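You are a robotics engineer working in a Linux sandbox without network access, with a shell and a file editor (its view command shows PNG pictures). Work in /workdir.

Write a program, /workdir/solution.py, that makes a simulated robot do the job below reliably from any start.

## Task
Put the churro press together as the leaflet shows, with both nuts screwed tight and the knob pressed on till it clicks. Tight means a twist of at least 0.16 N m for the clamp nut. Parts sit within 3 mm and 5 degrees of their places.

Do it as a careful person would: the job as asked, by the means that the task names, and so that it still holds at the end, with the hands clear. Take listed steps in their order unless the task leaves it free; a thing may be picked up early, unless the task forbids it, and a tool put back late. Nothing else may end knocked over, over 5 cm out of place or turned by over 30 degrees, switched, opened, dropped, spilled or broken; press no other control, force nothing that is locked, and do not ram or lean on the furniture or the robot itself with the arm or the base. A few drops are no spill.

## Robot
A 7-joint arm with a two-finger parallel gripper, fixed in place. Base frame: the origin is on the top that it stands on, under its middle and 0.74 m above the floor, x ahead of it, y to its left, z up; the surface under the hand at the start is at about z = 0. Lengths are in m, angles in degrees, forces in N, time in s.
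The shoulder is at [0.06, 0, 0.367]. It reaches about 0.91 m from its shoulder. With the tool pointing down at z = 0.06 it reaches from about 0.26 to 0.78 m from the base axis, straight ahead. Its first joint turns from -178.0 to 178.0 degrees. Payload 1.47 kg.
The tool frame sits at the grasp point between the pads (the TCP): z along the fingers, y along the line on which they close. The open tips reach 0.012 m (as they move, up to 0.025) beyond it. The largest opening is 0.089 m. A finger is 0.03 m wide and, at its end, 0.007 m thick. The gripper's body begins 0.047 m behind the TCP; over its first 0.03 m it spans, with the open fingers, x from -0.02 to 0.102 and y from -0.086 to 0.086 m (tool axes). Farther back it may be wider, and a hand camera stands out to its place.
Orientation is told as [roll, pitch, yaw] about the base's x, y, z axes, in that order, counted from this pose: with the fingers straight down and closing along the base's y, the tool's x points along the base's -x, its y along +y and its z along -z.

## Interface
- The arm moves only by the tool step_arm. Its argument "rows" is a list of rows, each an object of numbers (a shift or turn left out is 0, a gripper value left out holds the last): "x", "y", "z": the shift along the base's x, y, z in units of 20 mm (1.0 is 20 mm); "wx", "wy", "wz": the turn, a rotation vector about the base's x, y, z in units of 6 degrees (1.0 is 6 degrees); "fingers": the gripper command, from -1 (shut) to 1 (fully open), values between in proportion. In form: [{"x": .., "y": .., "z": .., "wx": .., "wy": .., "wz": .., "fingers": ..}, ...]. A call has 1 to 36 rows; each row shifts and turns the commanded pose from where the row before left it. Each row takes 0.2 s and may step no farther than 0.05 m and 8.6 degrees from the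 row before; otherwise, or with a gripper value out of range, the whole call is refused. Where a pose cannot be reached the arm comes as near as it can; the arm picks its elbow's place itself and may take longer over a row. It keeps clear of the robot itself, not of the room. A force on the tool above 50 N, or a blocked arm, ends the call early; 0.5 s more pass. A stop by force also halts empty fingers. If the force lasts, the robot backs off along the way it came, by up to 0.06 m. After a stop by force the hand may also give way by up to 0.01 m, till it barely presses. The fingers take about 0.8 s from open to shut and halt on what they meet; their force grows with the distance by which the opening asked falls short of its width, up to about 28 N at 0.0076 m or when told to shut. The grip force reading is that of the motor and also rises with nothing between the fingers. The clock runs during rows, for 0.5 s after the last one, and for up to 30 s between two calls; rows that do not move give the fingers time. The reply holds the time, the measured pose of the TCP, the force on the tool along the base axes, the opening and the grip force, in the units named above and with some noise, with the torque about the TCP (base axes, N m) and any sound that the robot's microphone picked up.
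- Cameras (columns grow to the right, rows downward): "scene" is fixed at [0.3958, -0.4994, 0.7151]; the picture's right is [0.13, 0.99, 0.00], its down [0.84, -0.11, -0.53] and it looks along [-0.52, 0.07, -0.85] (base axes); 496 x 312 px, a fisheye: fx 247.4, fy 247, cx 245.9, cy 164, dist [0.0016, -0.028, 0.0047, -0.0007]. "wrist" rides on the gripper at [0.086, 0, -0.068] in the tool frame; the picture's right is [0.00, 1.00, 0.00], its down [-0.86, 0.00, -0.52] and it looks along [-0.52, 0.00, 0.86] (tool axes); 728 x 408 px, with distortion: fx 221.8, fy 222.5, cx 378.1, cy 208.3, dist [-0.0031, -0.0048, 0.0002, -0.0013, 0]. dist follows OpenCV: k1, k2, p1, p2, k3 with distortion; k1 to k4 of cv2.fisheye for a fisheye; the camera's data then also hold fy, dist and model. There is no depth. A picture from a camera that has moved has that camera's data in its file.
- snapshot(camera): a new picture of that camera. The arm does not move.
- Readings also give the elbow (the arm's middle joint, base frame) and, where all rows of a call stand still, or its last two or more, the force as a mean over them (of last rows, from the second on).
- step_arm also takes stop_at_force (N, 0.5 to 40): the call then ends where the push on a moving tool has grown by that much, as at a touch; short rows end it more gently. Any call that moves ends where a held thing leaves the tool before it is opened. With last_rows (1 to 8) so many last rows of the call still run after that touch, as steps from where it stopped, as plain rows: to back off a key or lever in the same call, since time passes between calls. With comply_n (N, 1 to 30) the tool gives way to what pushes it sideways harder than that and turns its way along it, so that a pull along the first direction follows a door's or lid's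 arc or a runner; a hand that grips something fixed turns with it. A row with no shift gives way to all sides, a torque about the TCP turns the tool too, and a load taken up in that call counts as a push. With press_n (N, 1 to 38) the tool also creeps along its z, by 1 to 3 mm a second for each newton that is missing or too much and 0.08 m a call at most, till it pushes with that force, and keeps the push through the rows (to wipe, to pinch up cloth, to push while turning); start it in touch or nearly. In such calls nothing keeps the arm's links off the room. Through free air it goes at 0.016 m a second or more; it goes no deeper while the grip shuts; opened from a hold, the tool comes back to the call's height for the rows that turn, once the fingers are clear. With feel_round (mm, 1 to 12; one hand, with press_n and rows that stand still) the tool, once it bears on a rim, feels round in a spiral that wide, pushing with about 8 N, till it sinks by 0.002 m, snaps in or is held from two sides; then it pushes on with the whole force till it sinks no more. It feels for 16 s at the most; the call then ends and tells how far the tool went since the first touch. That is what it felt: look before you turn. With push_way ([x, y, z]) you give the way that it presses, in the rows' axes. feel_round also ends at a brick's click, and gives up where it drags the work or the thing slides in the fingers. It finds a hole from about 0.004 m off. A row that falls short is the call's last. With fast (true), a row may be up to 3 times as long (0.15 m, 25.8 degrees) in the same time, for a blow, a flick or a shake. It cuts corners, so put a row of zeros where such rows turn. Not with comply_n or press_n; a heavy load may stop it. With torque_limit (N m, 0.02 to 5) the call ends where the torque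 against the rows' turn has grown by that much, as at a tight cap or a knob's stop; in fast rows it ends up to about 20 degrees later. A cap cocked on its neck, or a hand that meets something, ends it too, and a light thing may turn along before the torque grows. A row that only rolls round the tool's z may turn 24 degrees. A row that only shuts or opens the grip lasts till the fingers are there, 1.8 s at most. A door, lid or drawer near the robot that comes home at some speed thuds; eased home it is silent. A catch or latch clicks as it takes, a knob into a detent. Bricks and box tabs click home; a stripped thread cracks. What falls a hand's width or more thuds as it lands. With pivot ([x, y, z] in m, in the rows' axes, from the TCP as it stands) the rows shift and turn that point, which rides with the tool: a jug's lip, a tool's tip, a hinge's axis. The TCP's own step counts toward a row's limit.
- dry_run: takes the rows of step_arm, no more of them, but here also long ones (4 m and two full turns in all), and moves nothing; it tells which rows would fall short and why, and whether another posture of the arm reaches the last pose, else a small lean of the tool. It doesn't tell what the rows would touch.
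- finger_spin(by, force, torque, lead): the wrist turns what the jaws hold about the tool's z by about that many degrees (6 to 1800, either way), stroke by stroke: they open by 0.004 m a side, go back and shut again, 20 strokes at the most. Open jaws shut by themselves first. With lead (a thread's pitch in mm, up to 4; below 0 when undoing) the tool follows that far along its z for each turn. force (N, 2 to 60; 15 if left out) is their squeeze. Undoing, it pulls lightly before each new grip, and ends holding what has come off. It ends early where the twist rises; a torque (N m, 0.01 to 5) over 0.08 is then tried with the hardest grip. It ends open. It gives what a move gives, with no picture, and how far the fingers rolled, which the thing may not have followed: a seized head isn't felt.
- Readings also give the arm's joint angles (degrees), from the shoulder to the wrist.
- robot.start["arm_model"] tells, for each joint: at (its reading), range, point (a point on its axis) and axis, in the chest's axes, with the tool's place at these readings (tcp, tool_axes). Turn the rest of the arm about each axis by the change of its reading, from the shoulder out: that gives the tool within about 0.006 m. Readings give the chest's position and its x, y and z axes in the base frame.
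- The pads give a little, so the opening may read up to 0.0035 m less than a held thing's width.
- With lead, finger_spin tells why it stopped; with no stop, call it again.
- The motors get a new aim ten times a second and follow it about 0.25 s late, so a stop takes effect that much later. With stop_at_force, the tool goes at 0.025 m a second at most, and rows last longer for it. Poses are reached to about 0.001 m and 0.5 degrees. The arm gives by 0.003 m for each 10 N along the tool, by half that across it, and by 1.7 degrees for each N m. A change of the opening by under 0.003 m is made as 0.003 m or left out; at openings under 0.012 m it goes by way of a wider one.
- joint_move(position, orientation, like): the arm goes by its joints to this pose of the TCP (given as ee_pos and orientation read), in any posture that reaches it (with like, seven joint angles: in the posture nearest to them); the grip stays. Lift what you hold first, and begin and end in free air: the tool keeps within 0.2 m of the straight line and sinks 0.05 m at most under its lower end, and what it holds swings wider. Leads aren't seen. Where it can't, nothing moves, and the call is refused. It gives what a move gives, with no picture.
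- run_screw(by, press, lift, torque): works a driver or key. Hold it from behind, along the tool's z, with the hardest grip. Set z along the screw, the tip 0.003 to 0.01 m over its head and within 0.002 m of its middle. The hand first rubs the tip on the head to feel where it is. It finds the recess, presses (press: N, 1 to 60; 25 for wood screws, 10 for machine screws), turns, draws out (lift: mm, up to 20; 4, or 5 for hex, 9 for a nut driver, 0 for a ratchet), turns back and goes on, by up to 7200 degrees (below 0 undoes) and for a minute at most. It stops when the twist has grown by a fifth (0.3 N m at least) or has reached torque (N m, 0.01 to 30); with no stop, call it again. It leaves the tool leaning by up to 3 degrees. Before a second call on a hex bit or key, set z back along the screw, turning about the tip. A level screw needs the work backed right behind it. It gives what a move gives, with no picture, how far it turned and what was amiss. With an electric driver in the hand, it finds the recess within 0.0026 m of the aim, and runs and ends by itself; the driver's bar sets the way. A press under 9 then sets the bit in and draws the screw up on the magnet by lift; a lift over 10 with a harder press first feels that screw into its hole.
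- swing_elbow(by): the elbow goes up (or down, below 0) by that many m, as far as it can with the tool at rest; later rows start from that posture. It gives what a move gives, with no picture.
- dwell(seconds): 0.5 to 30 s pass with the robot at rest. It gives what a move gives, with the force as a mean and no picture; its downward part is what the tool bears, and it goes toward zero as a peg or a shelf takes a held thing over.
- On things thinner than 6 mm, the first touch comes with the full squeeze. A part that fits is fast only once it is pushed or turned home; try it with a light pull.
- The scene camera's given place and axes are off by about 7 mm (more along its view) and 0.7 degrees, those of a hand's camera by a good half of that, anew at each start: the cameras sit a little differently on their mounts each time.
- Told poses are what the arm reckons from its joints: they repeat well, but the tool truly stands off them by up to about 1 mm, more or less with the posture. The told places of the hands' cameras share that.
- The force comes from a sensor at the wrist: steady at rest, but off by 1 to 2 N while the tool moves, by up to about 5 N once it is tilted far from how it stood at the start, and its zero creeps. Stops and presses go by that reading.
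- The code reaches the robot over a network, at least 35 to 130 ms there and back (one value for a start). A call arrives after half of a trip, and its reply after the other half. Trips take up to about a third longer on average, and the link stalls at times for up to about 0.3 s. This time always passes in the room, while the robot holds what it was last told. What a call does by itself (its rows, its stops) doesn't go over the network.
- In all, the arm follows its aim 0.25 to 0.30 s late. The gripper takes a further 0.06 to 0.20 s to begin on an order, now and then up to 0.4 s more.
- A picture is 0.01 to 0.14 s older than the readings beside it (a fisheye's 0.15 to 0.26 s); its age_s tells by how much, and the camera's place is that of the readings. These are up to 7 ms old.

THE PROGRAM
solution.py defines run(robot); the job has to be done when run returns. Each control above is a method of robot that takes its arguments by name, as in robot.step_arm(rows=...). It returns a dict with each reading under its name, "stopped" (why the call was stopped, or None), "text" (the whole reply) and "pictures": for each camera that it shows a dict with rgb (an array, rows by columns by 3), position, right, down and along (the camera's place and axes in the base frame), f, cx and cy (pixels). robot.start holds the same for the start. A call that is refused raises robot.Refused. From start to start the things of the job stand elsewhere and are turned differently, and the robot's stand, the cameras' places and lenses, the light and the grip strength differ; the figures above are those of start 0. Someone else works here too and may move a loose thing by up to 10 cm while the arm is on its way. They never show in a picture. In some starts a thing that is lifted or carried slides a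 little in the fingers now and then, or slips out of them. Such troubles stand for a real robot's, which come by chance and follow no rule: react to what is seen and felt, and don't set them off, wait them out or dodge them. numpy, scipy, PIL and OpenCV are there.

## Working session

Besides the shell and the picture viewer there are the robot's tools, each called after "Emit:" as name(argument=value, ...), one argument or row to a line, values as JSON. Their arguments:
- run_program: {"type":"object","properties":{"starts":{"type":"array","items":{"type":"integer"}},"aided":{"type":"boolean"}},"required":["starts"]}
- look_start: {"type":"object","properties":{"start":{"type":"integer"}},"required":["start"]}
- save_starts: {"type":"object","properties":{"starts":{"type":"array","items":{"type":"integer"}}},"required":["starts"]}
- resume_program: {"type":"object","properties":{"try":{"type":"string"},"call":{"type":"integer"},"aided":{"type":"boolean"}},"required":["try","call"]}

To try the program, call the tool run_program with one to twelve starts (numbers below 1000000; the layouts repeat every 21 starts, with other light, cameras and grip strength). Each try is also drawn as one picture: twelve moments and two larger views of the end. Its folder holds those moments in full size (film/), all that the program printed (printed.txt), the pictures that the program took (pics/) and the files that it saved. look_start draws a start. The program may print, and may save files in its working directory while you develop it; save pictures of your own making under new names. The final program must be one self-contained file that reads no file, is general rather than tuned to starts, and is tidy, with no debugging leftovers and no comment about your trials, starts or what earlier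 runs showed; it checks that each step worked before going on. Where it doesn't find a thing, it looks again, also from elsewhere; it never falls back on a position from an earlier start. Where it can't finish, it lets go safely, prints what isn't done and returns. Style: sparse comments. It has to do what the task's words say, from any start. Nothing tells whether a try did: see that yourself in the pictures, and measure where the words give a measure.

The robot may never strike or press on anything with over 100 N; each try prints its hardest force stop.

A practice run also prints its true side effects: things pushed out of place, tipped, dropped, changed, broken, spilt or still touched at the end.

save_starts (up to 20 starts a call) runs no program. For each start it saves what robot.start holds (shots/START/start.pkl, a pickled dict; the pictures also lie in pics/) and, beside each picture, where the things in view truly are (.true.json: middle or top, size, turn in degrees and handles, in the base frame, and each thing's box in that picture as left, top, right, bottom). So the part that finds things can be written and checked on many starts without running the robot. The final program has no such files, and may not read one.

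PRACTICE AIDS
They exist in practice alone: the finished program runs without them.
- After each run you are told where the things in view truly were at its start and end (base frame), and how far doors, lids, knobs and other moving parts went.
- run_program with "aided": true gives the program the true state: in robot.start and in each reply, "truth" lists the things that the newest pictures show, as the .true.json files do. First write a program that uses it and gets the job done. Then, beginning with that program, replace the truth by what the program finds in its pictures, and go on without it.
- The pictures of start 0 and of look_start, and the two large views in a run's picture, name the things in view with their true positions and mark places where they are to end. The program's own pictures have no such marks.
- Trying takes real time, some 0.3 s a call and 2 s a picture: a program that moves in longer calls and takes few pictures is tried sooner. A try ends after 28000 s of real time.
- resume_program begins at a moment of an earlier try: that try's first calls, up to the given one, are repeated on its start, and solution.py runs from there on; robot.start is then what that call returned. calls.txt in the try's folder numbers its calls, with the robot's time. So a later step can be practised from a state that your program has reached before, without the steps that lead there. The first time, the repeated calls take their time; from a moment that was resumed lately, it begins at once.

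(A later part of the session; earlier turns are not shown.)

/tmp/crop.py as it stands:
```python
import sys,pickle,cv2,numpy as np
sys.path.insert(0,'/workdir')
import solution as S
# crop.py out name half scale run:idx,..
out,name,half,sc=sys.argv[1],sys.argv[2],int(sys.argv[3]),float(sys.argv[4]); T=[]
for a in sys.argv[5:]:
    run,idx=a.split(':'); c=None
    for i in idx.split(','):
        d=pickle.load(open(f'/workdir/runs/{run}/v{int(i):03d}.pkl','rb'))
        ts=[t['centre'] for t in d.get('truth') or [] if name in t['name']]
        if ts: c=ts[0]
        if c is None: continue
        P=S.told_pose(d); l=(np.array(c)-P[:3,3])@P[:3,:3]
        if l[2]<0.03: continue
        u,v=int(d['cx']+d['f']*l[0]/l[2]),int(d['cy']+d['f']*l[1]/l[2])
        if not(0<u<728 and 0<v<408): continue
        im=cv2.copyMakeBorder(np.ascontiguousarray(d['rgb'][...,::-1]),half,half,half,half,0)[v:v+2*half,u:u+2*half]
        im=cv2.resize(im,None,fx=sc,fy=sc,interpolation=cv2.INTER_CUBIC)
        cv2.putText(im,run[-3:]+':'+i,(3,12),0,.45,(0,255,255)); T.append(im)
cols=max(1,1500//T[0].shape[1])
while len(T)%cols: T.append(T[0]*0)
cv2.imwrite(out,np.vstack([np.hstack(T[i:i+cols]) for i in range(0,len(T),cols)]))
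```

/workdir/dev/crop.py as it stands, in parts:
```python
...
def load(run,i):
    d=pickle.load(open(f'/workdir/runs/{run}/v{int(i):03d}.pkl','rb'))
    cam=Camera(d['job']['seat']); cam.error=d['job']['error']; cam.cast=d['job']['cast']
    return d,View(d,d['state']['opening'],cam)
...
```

```bash
cd /workdir; sed -n 2285,2400p runs/059_start335/log.txt | cut -c1-220; cat dev/hook.py; cat dev/crop.py
```

```text
< lower None <283.9 -101.4 240.1 h52.5 t0.2>
> check_held
   #1558 picture v280
< check_held False <0.1 0.4 22.6 h-179.8 t179.7>
> screw_down second nut
   #1559 finge 600 1.5 15 0.25 t 2897.1 [0.2838, -0.1008, 0.26] [-0.1, -0.6, 172.4] F [0.7, 2.2, 0.4] M [-0.32, 0.08, -0.03] op 0.0444 0.1 J [-8, -44, -16, 164, -13, 61, -6] ['stops so far: 3, the hardest at 50 N', 'fing
   #1560 step_ 1 t 2898.0 [0.2838, -0.1008, 0.26] [-0.1, -0.6, 172.4] F [0.8, 2.1, 0.5] M [-0.3, 0.09, -0.03] op 0.0444 0.0 J [-8, -44, -16, 164, -13, 61, -6] ['stops so far: 3, the hardest at 50 N']
   #1561 step_ 1 6 t 2898.8 [0.2837, -0.1007, 0.2599] [0.1, 0.0, 172.3] F [0.4, 2.0, 0.5] M [-0.28, 0.04, -0.03] op 0.0444 0.0 J [-8, -45, -16, 164, -13, 60, -6] ['stops so far: 3, the hardest at 50 N']
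   #1562 finge 600 1.5 15 0.25 t 2949.7 [0.2836, -0.1008, 0.2597] [0.0, -0.5, 113.2] F [0.9, 2.3, 0.2] M [-0.32, 0.1, -0.03] op 0.0444 0.0 J [3, -48, -28, 163, -22, 63, 61] ['stops so far: 3, the hardest at 50 N', 'finge
   #1563 step_ 1 t 2950.5 [0.2836, -0.1008, 0.2597] [0.0, -0.5, 113.2] F [0.9, 2.3, 0.2] M [-0.33, 0.09, -0.03] op 0.0444 0.1 J [3, -48, -28, 163, -22, 63, 61] ['stops so far: 3, the hardest at 50 N']
   #1564 step_ 1 6 t 2951.3 [0.2835, -0.1008, 0.2576] [0.1, 0.0, 113.2] F [0.9, 2.0, 0.3] M [-0.29, 0.11, -0.03] op 0.0444 0.1 J [3, -48, -27, 164, -23, 63, 62] ['stops so far: 3, the hardest at 50 N']
   #1565 finge 600 1.5 15 0.25 t 2995.9 [0.2838, -0.1008, 0.2565] [0.3, 0.2, 53.8] F [0.8, 1.5, 0.0] M [-0.21, 0.09, -0.03] op 0.0444 0.1 J [-11, -44, -13, 164, -11, 60, 111] ['stops so far: 3, the hardest at 50 N', 'fin
   #1566 step_ 1 t 2996.7 [0.2838, -0.1008, 0.2565] [0.3, 0.2, 53.8] F [0.7, 1.7, 0.1] M [-0.24, 0.09, -0.03] op 0.0444 0.1 J [-11, -44, -13, 164, -11, 60, 111] ['stops so far: 3, the hardest at 50 N']
   #1567 step_ 1 6 t 2997.5 [0.2836, -0.1007, 0.2554] [0.0, -0.2, 53.8] F [0.7, 2.2, 0.2] M [-0.3, 0.08, -0.03] op 0.0444 0.0 J [-11, -44, -13, 165, -10, 59, 111] ['stops so far: 3, the hardest at 50 N']
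   #1568 finge 600 1.5 15 0.25 t 3035.9 [0.2837, -0.1005, 0.2565] [-0.2, -0.1, 89.3] F [0.7, 2.0, 0.0] M [-0.29, 0.08, -0.03] op 0.0444 0.0 J [-1, -47, -24, 164, -20, 61, 83] ['stops so far: 3, the hardest at 50 N', 'fin
   #1569 step_ 1 t 3036.7 [0.2837, -0.1005, 0.2565] [-0.2, -0.1, 89.3] F [0.8, 2.1, 0.0] M [-0.29, 0.09, -0.03] op 0.0444 0.0 J [-1, -47, -24, 164, -20, 61, 83] ['stops so far: 3, the hardest at 50 N']
   #1570 step_ 1 6 t 3037.5 [0.2827, -0.1006, 0.2541] [-0.2, -0.1, 89.3] F [0.7, 2.1, 0.0] M [-0.3, 0.08, -0.03] op 0.0444 0.1 J [-1, -47, -24, 165, -20, 61, 83] ['stops so far: 3, the hardest at 50 N']
   #1571 finge 600 1.5 15 0.25 t 3049.5 [0.2835, -0.1009, 0.2563] [-0.2, 0.2, 86.4] F [1.4, 2.2, -0.1] M [-0.31, 0.19, -0.03] op 0.0444 0.1 J [-2, -47, -22, 164, -18, 61, 85] ['stops so far: 3, the hardest at 50 N', 'fin
< screw_down None
< put_in None
   #1572 step_ 3 t 3050.7 [0.2834, -0.1009, 0.2766] [-0.2, 0.2, 86.4] F [1.2, 1.9, -0.2] M [-0.26, 0.15, -0.04] op 0.0444 0.0 J [-2, -48, -21, 162, -17, 65, 85] ['stops so far: 3, the hardest at 50 N']
   #1573 step_ 1 t 3051.9 [0.2833, -0.101, 0.2765] [-0.2, 0.2, 86.4] F [1.1, 1.9, -0.2] M [-0.26, 0.13, -0.04] op 0.0597 0.0 J [-2, -48, -21, 162, -17, 65, 85] ['stops so far: 3, the hardest at 50 N']
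   #1574 step_ 2 t 3053.0 [0.2836, -0.1003, 0.3151] [-0.3, 0.3, 86.4] F [0.9, 2.3, 0.0] M [-0.33, 0.11, -0.04] op 0.0597 0.1 J [-2, -50, -19, 157, -15, 72, 84] ['stops so far: 3, the hardest at 50 N']
   #1575 picture v281
> verify second nut v281
  fit <287.5 -97.2 232.0 h92.4 t0.0> inhand <-3.4 -3.1 83.1 h-6.0 t179.7> 0.44
< verify False
   #1576 step_ 1 t 3053.9 [0.2837, -0.1005, 0.3148] [-0.2, 0.2, 86.4] F [0.9, 2.2, -0.1] M [-0.31, 0.11, -0.04] op 0.0597 0.0 J [-2, -50, -19, 157, -15, 72, 84] ['stops so far: 3, the hardest at 50 N']
   #1577 step_ 7 t 3055.9 [0.2837, -0.1007, 0.3142] [-0.3, 0.1, 132.3] F [1.2, 2.0, 0.0] M [-0.27, 0.16, -0.03] op 0.0597 0.0 J [11, -54, -29, 156, -24, 76, 47] ['stops so far: 3, the hardest at 50 N']
   #1578 picture v282
> verify second nut v282
  fit <286.9 -102.5 232.0 h92.4 t0.0> inhand <3.6 -0.3 82.0 h39.9 t179.8> 0.27
< verify False
> follow_stand
   #1579 step_ 5 t 3057.6 [0.2834, -0.1006, 0.3642] [-0.3, 0.1, 132.2] F [1.2, 1.9, 0.0] M [-0.27, 0.15, -0.04] op 0.0597 0.1 J [11, -54, -25, 148, -20, 83, 46] ['stops so far: 3, the hardest at 50 N']
   #1580 step_ 6 t 3059.6 [0.361, -0.1361, 0.4203] [0.4, 0.2, 132.2] F [1.0, 2.4, -0.3] M [-0.34, 0.12, -0.03] op 0.0597 0.1 J [17, -35, -30, 128, -17, 84, 41] ['stops so far: 3, the hardest at 50 N']
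   #1581 step_ 1 t 3060.8 [0.3609, -0.1361, 0.4203] [0.4, 0.2, 132.2] F [0.8, 2.3, -0.4] M [-0.33, 0.1, -0.03] op 0.0884 0.0 J [17, -35, -30, 128, -17, 84, 41] ['stops so far: 3, the hardest at 50 N']
   #1582 joint t 3062.4 [0.361, -0.1353, 0.4197] [0.1, 0.1, 132.3] F [0.9, 2.4, 0.4] M [-0.34, 0.1, -0.03] op 0.0884 0.1 J [-25, -29, 0, 129, 0, 80, 23] ['stops so far: 3, the hardest at 50 N']
   #1583 step_ 13 t 3065.7 [0.2936, -0.1789, 0.3095] [0.3, 0.0, 42.6] F [1.0, 2.0, 0.4] M [-0.27, 0.12, -0.03] op 0.0884 0.0 J [-47, -35, 8, 150, 5, 64, 95] ['stops so far: 3, the hardest at 50 N']
   #1584 step_ 2 6 t 3066.7 [0.2937, -0.1789, 0.3096] [0.3, 0.0, 42.7] F [0.9, 1.8, 0.4] M [-0.26, 0.11, -0.02] op 0.0884 0.0 J [-47, -35, 8, 150, 5, 64, 95] ['stops so far: 3, the hardest at 50 N']
   #1585 picture v283
   #1586 step_ 14 t 3070.2 [0.2937, -0.1784, 0.3099] [0.0, -0.2, 142.5] F [0.8, 1.9, 0.1] M [-0.25, 0.09, -0.03] op 0.0884 0.0 J [-25, -35, -11, 151, -7, 64, 6] ['stops so far: 3, the hardest at 50 N']
   #1587 joint t 3071.2 [0.2937, -0.1786, 0.3105] [0.0, -0.2, 142.4] F [1.1, 2.0, 0.2] M [-0.28, 0.13, -0.03] op 0.0884 0.0 J [-36, -35, -2, 151, -1, 64, 1] ['stops so far: 3, the hardest at 50 N']
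   #1588 step_ 2 6 t 3072.3 [0.2937, -0.1786, 0.3106] [0.0, -0.2, 142.4] F [1.0, 2.1, 0.3] M [-0.29, 0.12, -0.03] op 0.0884 0.0 J [-36, -35, -2, 151, -1, 64, 1] ['stops so far: 3, the hardest at 50 N']
   #1589 picture v284
   #1590 step_ 12 t 3075.4 [0.2934, -0.1783, 0.3098] [0.0, -0.1, -137.7] F [0.8, 2.0, 0.2] M [-0.28, 0.09, -0.03] op 0.0884 0.0 J [-19, -36, -16, 151, -11, 65, -70] ['stops so far: 3, the hardest at 50 N']
   #1591 joint t 3076.6 [0.2934, -0.1783, 0.3102] [0.0, -0.1, -137.8] F [0.9, 1.9, 0.4] M [-0.27, 0.11, -0.03] op 0.0884 0.0 J [-38, -35, 0, 151, 0, 64, -80] ['stops so far: 3, the hardest at 50 N']
   #1592 step_ 2 6 t 3077.6 [0.2937, -0.1785, 0.3107] [0.0, -0.1, -137.8] F [0.9, 2.0, 0.3] M [-0.27, 0.1, -0.03] op 0.0884 0.0 J [-38, -35, 0, 151, 0, 64, -80] ['stops so far: 3, the hardest at 50 N']
   #1593 picture v285
< follow_stand None
> search second nut
   #1594 step_ 5 t 3079.7 [0.2934, -0.1781, 0.3604] [0.1, -0.1, -137.8] F [0.9, 1.6, -0.2] M [-0.22, 0.1, -0.03] op 0.0884 0.0 J [-37, -37, 0, 144, 0, 73, -79] ['stops so far: 3, the hardest at 50 N']
   #1595 step_ 4 t 3081.1 [0.3227, -0.2, 0.4191] [0.0, -0.1, -137.8] F [1.0, 1.8, -0.1] M [-0.24, 0.11, -0.03] op 0.0884 0.1 J [-38, -29, 0, 129, 0, 80, -80] ['stops so far: 3, the hardest at 50 N']
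   #1596 step_ 1 t 3081.9 [0.3226, -0.1999, 0.4192] [0.0, -0.1, -137.8] F [0.9, 1.8, 0.0] M [-0.25, 0.1, -0.03] op 0.0884 0.1 J [-38, -29, 0, 129, 0, 80, -80] ['stops so far: 3, the hardest at 50 N']
> survey 14
   #1597 step_ 9 t 3084.4 [0.1938, -0.3009, 0.4199] [-0.2, 0.2, 156.1] F [1.2, 1.9, 0.1] M [-0.26, 0.15, -0.03] op 0.0884 0.1 J [-59, -29, -5, 129, -2, 80, -40] ['stops so far: 3, the hardest at 50 N']
   #1598 step_ 2 t 3085.4 [0.194, -0.3012, 0.4198] [-0.1, 0.2, 156.2] F [1.3, 1.9, 0.0] M [-0.26, 0.16, -0.03] op 0.0884 0.0 J [-59, -29, -5, 129, -2, 80, -40] ['stops so far: 3, the hardest at 50 N']
   #1599 picture v286
   #1600 step_ 7 t 3087.5 [0.3147, -0.2817, 0.4198] [23.6, 23.8, 179.4] F [1.1, 1.9, -0.1] M [-0.22, 0.1, -0.19] op 0.0884 0.0 J [-48, -45, 0, 152, 0, 40, -42] ['stops so far: 3, the hardest at 50 N']
   #1601 step_ 2 t 3088.5 [0.3143, -0.2819, 0.4199] [23.6, 23.9, 179.3] F [1.0, 1.7, -0.2] M [-0.21, 0.07, -0.18] op 0.0884 0.0 J [-48, -45, 0, 152, 0, 40, -42] ['stops so far: 3, the hardest at 50 N']
   #1602 picture v287
   #1603 step_ 6 t 3091.2 [0.4296, -0.09, 0.42] [23.5, 23.7, -146.6] F [0.8, 2.2, 0.0] M [-0.26, 0.06, -0.21] op 0.0884 0.1 J [-23, -45, 8, 151, 10, 40, -50] ['stops so far: 3, the hardest at 50 N']
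   #1604 step_ 3 t 3092.4 [0.4359, -0.0532, 0.4189] [23.4, 23.8, -141.0] F [0.8, 1.9, 0.1] M [-0.22, 0.08, -0.19] op 0.0884 0.0 J [-20, -45, 10, 152, 13, 41, -52] ['stops so far: 3, the hardest at 50 N']
   #1605 joint t 3093.5 [0.4359, -0.0532, 0.42] [23.3, 23.7, -141.0] F [0.5, 1.6, 0.0] M [-0.18, 0.02, -0.16] op 0.0884 0.1 J [-8, -45, 0, 152, -1, 40, -42] ['stops so far: 3, the hardest at 50 N']
   #1606 picture v288
   #1607 step_ 8 t 3095.8 [0.3801, 0.0793, 0.42] [-0.2, 0.0, -124.0] F [1.0, 1.9, 0.2] M [-0.27, 0.11, -0.03] op 0.0884 0.0 J [5, -29, 7, 129, 3, 80, -46] ['stops so far: 3, the hardest at 50 N']
   #1608 step_ 2 t 3096.8 [0.3801, 0.0792, 0.42] [-0.1, 0.0, -124.0] F [0.8, 2.1, 0.3] M [-0.3, 0.08, -0.03] op 0.0884 0.0 J [5, -29, 7, 129, 3, 80, -46] ['stops so far: 3, the hardest at 50 N']
   #1609 picture v289
   #1610 step_ 8 t 3099.1 [0.3668, 0.2228, 0.4208] [23.5, 23.8, -97.2] F [0.8, 1.7, 0.1] M [-0.19, 0.06, -0.11] op 0.0884 0.1 J [22, -46, 12, 151, 16, 42, -54] ['stops so far: 3, the hardest at 50 N']
   #1611 joint t 3100.2 [0.3669, 0.2223, 0.4195] [23.4, 23.8, -97.2] F [0.5, 2.1, 0.1] M [-0.25, 0.04, -0.14] op 0.0884 0.0 J [36, -45, 0, 152, 0, 40, -42] ['stops so far: 3, the hardest at 50 N']
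   #1612 step_ 2 t 3101.2 [0.367, 0.2223, 0.42] [23.4, 23.8, -97.3] F [0.6, 2.1, 0.1] M [-0.25, 0.05, -0.14] op 0.0884 0.1 J [36, -45, 0, 152, 0, 40, -42] ['stops so far: 3, the hardest at 50 N']
   #1613 picture v290
   #1614 step_ 6 t 3103.2 [0.1874, 0.3575, 0.4196] [23.4, 24.0, -62.6] F [0.8, 2.1, 0.1] M [-0.24, 0.07, -0.03] op 0.0884 0.0 J [61, -45, 8, 152, 10, 40, -50] ['stops so far: 3, the hardest at 50 N']
   #1615 step_ 3 t 3104.4 [0.1518, 0.3681, 0.4199] [23.5, 24.0, -57.0] F [0.6, 2.0, 0.1] M [-0.23, 0.04, -0.01] op 0.0884 0.1 J [65, -45, 9, 152, 12, 41, -51] ['stops so far: 3, the hardest at 50 N']
   #1616 joint t 3105.4 [0.1518, 0.3681, 0.4198] [23.5, 24.0, -57.0] F [0.3, 2.1, 0.0] M [-0.23, 0.01, -0.04] op 0.0884 0.0 J [75, -45, 1, 152, 1, 40, -43] ['stops so far: 3, the hardest at 50 N']
   #1617 picture v291
   #1618 step_ 7 t 3108.3 [0.0367, 0.3297, 0.4202] [-0.1, 0.2, -44.0] F [0.9, 2.0, -0.1] M [-0.27, 0.1, -0.04] op 0.0884 0.0 J [84, -29, 8, 129, 4, 80, -46] ['stops so far: 3, the hardest at 50 N']
   #1619 step_ 2 t 3109.5 [0.0366, 0.3297, 0.4203] [-0.1, 0.2, -44.0] F [1.0, 1.9, 0.1] M [-0.27, 0.12, -0.03] op 0.0884 0.1 J [84, -29, 8, 129, 4, 80, -46] ['stops so far: 3, the hardest at 50 N']
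   #1620 picture v292
< survey (v286 v287 v288 v289 v290 v291 v292)
< search True
> mend second nut
   #1621 dwell 1 t 3115.2 [0.0366, 0.3297, 0.4203] [-0.1, 0.2, -44.0] F [1.1, 1.8, 0.1] M [-0.25, 0.12, -0.03] op 0.0884 0.0 J [84, -29, 8, 129, 4, 80, -46] ['stops so far: 3, the hardest at 50 N']
> follow_stand
   #1622 step_ 1 t 3116.0 [0.0366, 0.3297, 0.4203] [-0.1, 0.2, -44.0] F [1.0, 1.9, 0.0] M [-0.25, 0.11, -0.03] op 0.0884 0.0 J [84, -29, 8, 129, 4, 80, -46] ['stops so far: 3, the hardest at 50 N']
   #1623 step_ 2 t 3117.0 [0.0366, 0.3297, 0.4203] [-0.1, 0.2, -44.0] F [1.1, 1.7, 0.1] M [-0.23, 0.13, -0.03] op 0.0884 0.0 J [84, -29, 8, 129, 4, 80, -46] ['stops so far: 3, the hardest at 50 N']
   #1624 step_ 1 t 3117.8 [0.0366, 0.3297, 0.4203] [-0.1, 0.2, -44.0] F [1.1, 1.7, 0.0] M [-0.23, 0.12, -0.03] op 0.0884 0.0 J [84, -29, 8, 129, 4, 80, -46] ['stops so far: 3, the hardest at 50 N']
   #1625 step_ 8 t 3120.1 [0.1992, 0.2974, 0.3948] [0.0, -0.2, -104.4] F [1.2, 2.6, 0.6] M [-0.34, 0.11, -0.04] op 0.0884 0.0 J [63, -29, 1, 133, 1, 76, -11] ['stops so far: 3, the hardest at 50 N']
   #1626 step_ 8 t 3122.3 [0.3242, 0.1908, 0.3697] [-0.1, -0.4, -165.2] F [0.2, 1.8, 0.0] M [-0.26, -0.01, -0.03] op 0.0884 0.0 J [42, -30, -6, 137, -3, 73, 24] ['stops so far: 3, the hardest at 50 N']
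   #1627 step_ 8 t 3124.5 [0.3812, 0.0383, 0.3459] [-0.1, -0.4, 134.2] F [1.0, 1.8, 0.5] M [-0.26, 0.11, -0.03] op 0.0884 0.0 J [21, -30, -12, 141, -6, 69, 58] ['stops so far: 3, the hardest at 50 N']
   #1628 joint t 3125.6 [0.3809, 0.0393, 0.3462] [0.0, -0.3, 134.4] F [0.9, 2.3, 0.2] M [-0.33, 0.1, -0.03] op 0.0884 0.0 J [8, -30, -1, 141, 0, 68, 53] ['stops so far: 3, the hardest at 50 N']
   #1629 step_ 8 t 3127.8 [0.3574, -0.1209, 0.3214] [-0.1, -0.2, 73.7] F [0.7, 1.7, 0.2] M [-0.24, 0.07, -0.03] op 0.0884 0.1 J [-15, -29, -6, 145, -3, 64, 87] ['stops so far: 3, the hardest at 50 N']
   #1630 step_ 4 t 3129.3 [0.317, -0.1909, 0.3093] [0.2, 0.0, 43.8] F [1.2, 1.8, 0.0] M [-0.24, 0.15, -0.04] op 0.0884 0.1 J [-26, -29, -9, 147, -5, 62, 104] ['stops so far: 3, the hardest at 50 N']
   #1631 step_ 2 t 3130.3 [0.2994, -0.1777, 0.3092] [0.0, 0.1, 43.6] F [0.8, 1.6, 0.0] M [-0.22, 0.1, -0.04] op 0.0884 0.0 J [-27, -34, -8, 150, -5, 64, 105] ['stops so far: 3, the hardest at 50 N']
   #1632 step_ 2 6 t 3131.3 [0.2993, -0.1777, 0.3091] [0.0, 0.0, 43.6] F [0.7, 1.6, -0.2] M [-0.21, 0.08, -0.03] op 0.0884 0.0 J [-27, -34, -9, 150, -5, 64, 105] ['stops so far: 3, the hardest at 50 N']
   #1633 picture v293
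   #1634 step_ 14 t 3134.8 [0.2995, -0.1775, 0.3099] [-0.1, 0.1, 143.6] F [1.0, 1.8, 0.0] M [-0.25, 0.12, -0.03] op 0.0884 0.2 J [-5, -38, -28, 150, -18, 66, 16] ['stops so far: 3, the hardest at 50 N']
   #1635 joint t 3136.2 [0.2996, -0.1775, 0.3098] [-0.1, 0.1, 143.6] F [0.6, 2.1, 0.6] M [-0.3, 0.06, -0.04] op 0.0884 0.0 J [-36, -34, -1, 150, 0, 63, 0] ['stops so far: 3, the hardest at 50 N']
   #1636 step_ 2 6 t 3137.2 [0.2997, -0.1777, 0.3101] [-0.1, 0.2, 143.6] F [0.6, 2.2, 0.5] M [-0.31, 0.05, -0.03] op 0.0884 0.0 J [-36, -34, -1, 150, 0, 63, 0] ['stops so far: 3, the hardest at 50 N']
   #1637 picture v294
   #1638 step_ 12 t 3140.4 [0.2999, -0.1771, 0.3099] [0.1, 0.2, -136.5] F [0.8, 1.8, 0.6] M [-0.25, 0.09, -0.03] op 0.0884 0.2 J [-18, -35, -17, 150, -10, 64, -70] ['stops so far: 3, the hardest at 50 N']
   #1639 joint t 3141.5 [0.2991, -0.1776, 0.3093] [0.0, 0.2, -136.6] F [0.9, 2.0, 0.4] M [-0.27, 0.1, -0.03] op 0.0884 0.1 J [-37, -34, 0, 150, 0, 63, -80] ['stops so far: 3, the hardest at 50 N']
   #1640 step_ 2 6 t 3142.5 [0.2993, -0.1776, 0.3096] [0.0, 0.2, -136.6] F [0.9, 1.9, 0.2] M [-0.26, 0.1, -0.03] op 0.0884 0.0 J [-36, -34, 0, 150, 0, 63, -80] ['stops so far: 3, the hardest at 50 N']
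   #1641 picture v295
   #1642 step_ 14 t 3146.4 [0.2923, -0.1776, 0.3099] [-0.1, 0.1, 117.7] F [0.9, 1.8, 0.1] M [-0.23, 0.11, -0.03] op 0.0884 0.1 J [-60, -38, 20, 151, 13, 65, 13] ['stops so far: 3, the hardest at 50 N']
   #1643 joint t 3147.7 [0.2922, -0.1776, 0.3099] [0.0, 0.1, 117.9] F [0.9, 2.2, 0.0] M [-0.3, 0.1, -0.03] op 0.0884 0.1 J [-37, -35, 0, 151, 0, 64, 25] ['stops so far: 3, the hardest at 50 N']
   #1644 step_ 11 t 3150.5 [0.2873, -0.178, 0.3098] [-0.1, 0.1, 42.0] F [0.9, 1.7, 0.3] M [-0.23, 0.1, -0.04] op 0.0884 0.0 J [-53, -37, 14, 152, 9, 65, 92] ['stops so far: 3, the hardest at 50 N']
   #1645 joint t 3151.6 [0.2873, -0.1775, 0.3098] [0.0, 0.1, 42.0] F [0.6, 1.9, -0.2] M [-0.25, 0.05, -0.04] op 0.0884 0.0 J [-38, -36, 1, 152, 0, 64, 100] ['stops so far: 3, the hardest at 50 N']
   #1646 step_ 2 6 t 3152.6 [0.2872, -0.1776, 0.3098] [-0.1, 0.0, 42.1] F [0.7, 1.8, -0.1] M [-0.25, 0.07, -0.04] op 0.0884 0.0 J [-39, -36, 1, 152, 0, 64, 100] ['stops so far: 3, the hardest at 50 N']
   #1647 picture v296
   #1648 step_ 14 t 3156.2 [0.2874, -0.1774, 0.3094] [0.0, 0.1, 142.0] F [0.7, 1.7, 0.2] M [-0.23, 0.07, -0.04] op 0.0884 0.0 J [-17, -38, -18, 152, -12, 66, 11] ['stops so far: 3, the hardest at 50 N']
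   #1649 joint t 3157.4 [0.2872, -0.1775, 0.3096] [-0.1, 0.0, 141.9] F [1.0, 2.0, 0.6] M [-0.27, 0.11, -0.04] op 0.0884 0.0 J [-37, -36, -1, 152, 0, 64, 1] ['stops so far: 3, the hardest at 50 N']
   #1650 step_ 2 6 t 3158.4 [0.2872, -0.1775, 0.3098] [-0.1, 0.1, 141.9] F [0.9, 2.1, 0.5] M [-0.28, 0.1, -0.04] op 0.0884 0.0 J [-37, -36, -1, 152, -1, 64, 1] ['stops so far: 3, the hardest at 50 N']
   #1651 picture v297
   #1652 step_ 12 t 3161.6 [0.287, -0.1778, 0.3096] [0.0, 0.1, -138.2] F [0.7, 2.0, 0.0] M [-0.27, 0.07, -0.03] op 0.0884 0.0 J [-18, -38, -17, 151, -12, 66, -69] ['stops so far: 3, the hardest at 50 N']
   #1653 joint t 3162.8 [0.2872, -0.1778, 0.3099] [0.0, 0.1, -138.3] F [1.0, 1.6, 0.4] M [-0.22, 0.11, -0.03] op 0.0884 0.0 J [-38, -36, 0, 152, 0, 64, -80] ['stops so far: 3, the hardest at 50 N']

# ---- dev hooks
import pickle, time, traceback, functools
np.set_printoptions(precision=4, suppress=True, linewidth=200)
STD = ('clock','ee_pos','orientation','ft_force','moment','opening','finger_force','joint angles','elbow','chest position','chest axes',"joints allow a turn about the tool's z of",'mean force')
LOG = open('log.txt', 'w')
def log(*a):
    print(*a, file=LOG); LOG.flush()
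def short(x):
    if isinstance(x, np.ndarray) and x.shape == (4, 4):
        return '<%.1f %.1f %.1f h%.1f t%.1f>' % (*(x[:3, 3] * 1e3), np.degrees(yaw_of(x)), np.degrees(tilt_of(x)))
    if isinstance(x, Step): return x.name
    if isinstance(x, (tuple, list)): return ('(' + ' '.join(short(y) for y in x[:8]) + ')')[:110]
    if isinstance(x, float): return '%.4g' % x
    if isinstance(x, View): return 'v%d' % x.n
    return str(x)[:60]
class Spy:
    n = 0
    def __init__(s, r):
        s.r = r; s.start = r.start; s.Refused = r.Refused; s.calls = 0; s.last = r.start
    def __getattr__(s, name):
        def f(**k):
            try:
                out = getattr(s.r, name)(**k)
            except s.r.Refused as e:
                log('   REFUSED', name, str(e)[:300]); raise
            s.calls += 1
            if name == 'snapshot':
                d = dict(out['pictures'][k['camera']]); d['state'] = {a: b for a, b in s.last.items() if a not in ('pictures', 'arm_model')}; d['truth'] = out.get('truth')
                j = JOB[0]; d['job'] = dict(seat=j.camera.seat, grip=j.grip and tuple(j.grip), error=j.camera.error, cast=j.camera.cast, table=dict(j.table.__dict__), name=j.name, held=j.held, holding=j.arm.holding)
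                pickle.dump(d, open(f'v{Spy.n:03d}.pkl', 'wb')); log(f'   #{s.calls} picture v{Spy.n:03d}'); Spy.n += 1
            elif name == 'dry_run':
                log(f'   #{s.calls} dry', out['text'][:160].replace('\n', ' '))
            else:
                s.last = l = out
                extra = [x.replace('the force on the tool changed by as much as was asked; the commanded pose now', 'FORCE').replace('stopped in row', 'stop')[:400] for x in l['text'].split('\n') if x.split(':')[0] not in STD]
                opts = {a: (len(b) if a == 'rows' else b) for a, b in k.items() if a not in ('position', 'orientation', 'like')}
                log(f'   #{s.calls}', name[:5], *opts.values(), 't', l['clock'], l['ee_pos'], l['orientation'], 'F', l['ft_force'], 'M', l['moment'], 'op', l['opening'], l['finger_force'], 'J', [round(j) for j in l['joint angles']], extra or '')
            return out
        return f
JOB = []
def spy_on(cls, names, after=None):
    for n in names.split():
        if not hasattr(cls, n): continue
        def w(old, n):
            @functools.wraps(old)
            def f(self, *a, **k):
                log('>', n, *map(short, a))
                try: r = old(self, *a, **k)
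                except Exception as e:
                    log('!', n, type(e).__name__, e)
                    if not isinstance(e, Failed): log('BUG', traceback.format_exc()); print('BUG', repr(e))
                    raise
                log('<', n, short(r), *([short(after(self))] if after else [])); return r
            return f
        setattr(cls, n, w(getattr(cls, n), n))
spy_on(Job, 'survey search hover_over set_down take turn_for put_in screw_down press_on verify fit_part mend regrip is_down drag follow_stand put_away leave feel_round spot_for_held centre_holder ease')
spy_on(Job, 'close_on check_held', lambda j: j.held)
spy_on(Job, 'lower', lambda j: j.arm.pose @ j.held)
spy_on(Job, 'get_bearings', lambda j: (j.stand, j.camera.error))
spy_on(Table, 'locate')
_vi = View.__init__
def _v(self, *a): _vi(self, *a); self.n = Spy.n - 1
View.__init__ = _v
_fit = fit
def fit(views, edges, pose, *a, **k):
    r = _fit(views, edges, pose, *a, **k)
    if len(views) == 1: log('  fit', short(r[0]), 'inhand', short(inverse(views[0].hand) @ r[0]), '%.2f' % r[1])
    return r
_way = way
def way(start, end, opening, obstacles, load=None, lowest=0.0):
    r = _way(start, end, opening, obstacles, load, lowest)
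    m = r and min([crossing_room(p, opening, obstacles, load) for p in r[1]] + [1])
    if r is None or m < 0.02: log('  WAY', m and round(m, 4), short(start), short(end))
    return r
_ji = Job.__init__
def _j(self, r): _ji(self, r); JOB.append(self)
Job.__init__ = _j
_run = run
def run(robot):
    try: _run(Spy(robot))
    except Exception:
        log(traceback.format_exc()); print(traceback.format_exc().split('\n')[-2])
import sys,pickle,cv2,numpy as np
sys.path.insert(0,'/workdir')
import importlib.util
src=''.join(open(f).read() for f in sorted(__import__('glob').glob('/workdir/src/[a-z]_*.py')))
exec(src)
def load(run,i):
    d=pickle.load(open(f'/workdir/runs/{run}/v{int(i):03d}.pkl','rb'))
    cam=Camera(d['job']['seat']); cam.error=d['job']['error']; cam.cast=d['job']['cast']
    return d,View(d,d['state']['opening'],cam)
def things(d):
    t=d['truth']; return t['things'] if isinstance(t,dict) else t
if __name__=='__main__':
    out,name,cols,half=sys.argv[1],sys.argv[2],int(sys.argv[3]),int(sys.argv[4]); T=[]
    for a in sys.argv[5:]:
        run,idx=a.split(':')
        for i in idx.split(','):
            d,v=load(run,i)
            c=min([np.array(t['centre']) for t in things(d) if name in t['name']],key=lambda c:np.linalg.norm(c-v.hand[:3,3]))
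            p=v.project(c)
            im=cv2.getRectSubPix(v.rgb,(2*half,2*half),tuple(map(float,p)))[...,::-1]
            im=cv2.resize(im,(240,240),interpolation=cv2.INTER_CUBIC)
            im=np.uint8(255*(im/255.)**0.7)
            cv2.putText(im,run[-8:]+':'+i,(3,12),0,.45,(0,255,255)); T.append(im)
    while len(T)%cols: T.append(T[0]*0)
    cv2.imwrite(out,np.vstack([np.hstack(T[i:i+cols]) for i in range(0,len(T),cols)]))
```

```bash
cd /workdir; python3 dev/crop.py /tmp/a.png nut 4 70 059_start335:280,281,282,283; grep -n "second nut\|first nut" runs/059_start335/log.txt | head -30 | cut -c1-200; grep -n "^> verify" -A3 runs/059_start335/log.txt | cut -c1-160 | tail -42; python3 - <<'E'
import pickle
d=pickle.load(open('/workdir/runs/059_start335/v281.pkl','rb'))
print(d['job']['table']['things']['stand'])
for k,v in d['job']['table']['fitted'].items(): print(k,v[:3,3]*1e3)
t=d['truth']; t=t['things'] if isinstance(t,dict) else t
for x in t: print(x['name'],x['centre'], x.get('turn'))
E
```

```text
1661:> fit_part first nut
1662:> take first nut
1663:> hover_over first nut ()
1672:> locate (v203 v204) first nut
1677:> close_on first nut (<127.2 -258.0 27.7 h104.6 t180.0> ((0 0) -1.316 0.031 0.003 0.012 True) True)
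1686:> put_in first nut
1687:> turn_for first nut
1705:> screw_down first nut
1725:> verify first nut v208
1729:> fit_part second nut
1730:> take second nut
1731:> hover_over second nut ()
1741:> locate (v209 v210) second nut
1746:> close_on second nut (<408.8 183.8 27.7 h-122.3 t180.0> ((0 0) 1.007 0.031 0.003 0.012 True) True)
1755:> turn_for second nut
1766:DRILL drop second nut 0.09538967921678104 -0.08295139715121072 <364.8 -77.1 149.8 h-133.8 t179.8>
1767:> mend second nut
1770:> take second nut
1771:> hover_over second nut ()
1772:> search second nut
1814:> locate (v219 v220) second nut
1820:> hover_over second nut ()
1829:> locate (v221 v222) second nut
1835:> hover_over second nut ()
1843:> locate (v223 v224) second nut
1849:> hover_over second nut ()
1856:> locate (v225 v226) second nut
1862:> hover_over second nut ()
1873:> locate (v227 v228) second nut
1879:> hover_over second nut ()
1000-< verify True
1001-< fit_part None
--
1057:> verify nozzle v133
1058-  fit <288.9 -178.0 73.0 h93.8 t0.0> inhand <0.5 0.6 98.8 h48.2 t179.8> 0.88
1059-  fit <287.9 -177.8 62.8 h93.8 t0.0> inhand <-0.3 1.2 109.0 h48.2 t179.8> 0.47
1060-< verify True
--
1193:> verify ring v148
1194-  fit <289.0 -178.0 73.0 h93.8 t0.0> inhand <2.3 -0.0 111.2 h51.1 t179.5> 0.88
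1195-  fit <289.2 -178.0 99.9 h93.8 t0.0> inhand <2.3 0.0 84.4 h51.1 t179.5> 0.66
1196-< verify True
--
1534:> verify barrel v190
1535-  fit <289.1 -177.9 73.0 h93.8 t0.0> inhand <1.0 0.0 212.9 h50.8 t179.6> 0.62
1536-  fit <289.7 -178.2 107.8 h93.8 t0.0> inhand <1.7 0.2 178.1 h50.8 t179.6> 0.65
1537-< verify True
--
1590:> verify plunger v195
1591-  fit <287.4 -176.5 108.0 h93.8 t0.0> inhand <-0.3 -0.5 210.1 h49.4 t179.8> 0.88
1592-< verify True
1593-< fit_part None
--
1656:> verify bar v202
1657-  fit <288.0 -178.0 217.2 h93.5 t0.0> inhand <0.6 0.6 86.6 h-0.2 t179.9> 0.64
1658-  fit <287.4 -176.4 108.0 h-0.0 t0.0> inhand <-0.8 0.9 195.9 h93.3 t179.9> 0.69
1659-< verify True
--
1725:> verify first nut v208
1726-  fit <293.6 -256.1 232.2 h93.8 t0.0> inhand <-1.3 0.7 87.4 h-20.8 t179.7> 0.69
1727-< verify True
1728-< fit_part None
--
2309:> verify second nut v281
2310-  fit <287.5 -97.2 232.0 h92.4 t0.0> inhand <-3.4 -3.1 83.1 h-6.0 t179.7> 0.44
2311-< verify False
2312-   #1576 step_ 1 t 3053.9 [0.2837, -0.1005, 0.3148] [-0.2, 0.2, 86.4] F [0.9, 2.2, -0.1] M [-0.31, 0.11, -0.04] op 0.0597 0.0 J [-2, -50, -19, 157, -15, 72
--
2315:> verify second nut v282
2316-  fit <286.9 -102.5 232.0 h92.4 t0.0> inhand <3.6 -0.3 82.0 h39.9 t179.8> 0.27
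2317-< verify False
2318-> follow_stand
[[-0.04141231 -0.99914214  0.          0.29339072]
 [ 0.99914214 -0.04141231  0.         -0.17819844]
 [ 0.          0.          1.          0.        ]
 [ 0.          0.          0.          1.        ]]
pan [ 294.4941192  -178.06050603   15.25797932]
plate [ 293.78607015 -177.99661011   75.19956991]
holder [ 294.07501451 -177.81666097   73.00470731]
nozzle [ 293.08510224 -177.67306928   62.79981054]
ring [ 294.27252147 -177.77551274   99.86972403]
barrel [ 294.61889182 -178.09852492  107.78621123]
plunger [ 292.45997733 -176.27615143  107.98095197]
bar [ 292.98391543 -177.81989138  217.23149129]
first nut [ 296.6751886  -256.08777446  232.15168394]
press stand [0.289, -0.179, 0.122] None
drip pan [0.29, -0.179, 0.024] None
bridge plate [0.289, -0.178, 0.081] None
nozzle holder [0.289, -0.178, 0.095] None
star nozzle [0.289, -0.179, 0.082] None
seal ring [0.291, -0.178, 0.104] None
dough barrel [0.288, -0.178, 0.163] None
dough plunger [0.288, -0.178, 0.184] None
guide bar [0.288, -0.18, 0.225] None
stop collar [0.264, -0.385, 0.006] None
clamp nut [0.284, -0.101, 0.24] None
clamp nut [0.294, -0.257, 0.24] None
palm knob [0.04, -0.293, 0.017] None
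nozzle rest [0.405, 0.04, 0.016] None
churro press leaflet [0.597, 0.083, 0.133] None
```

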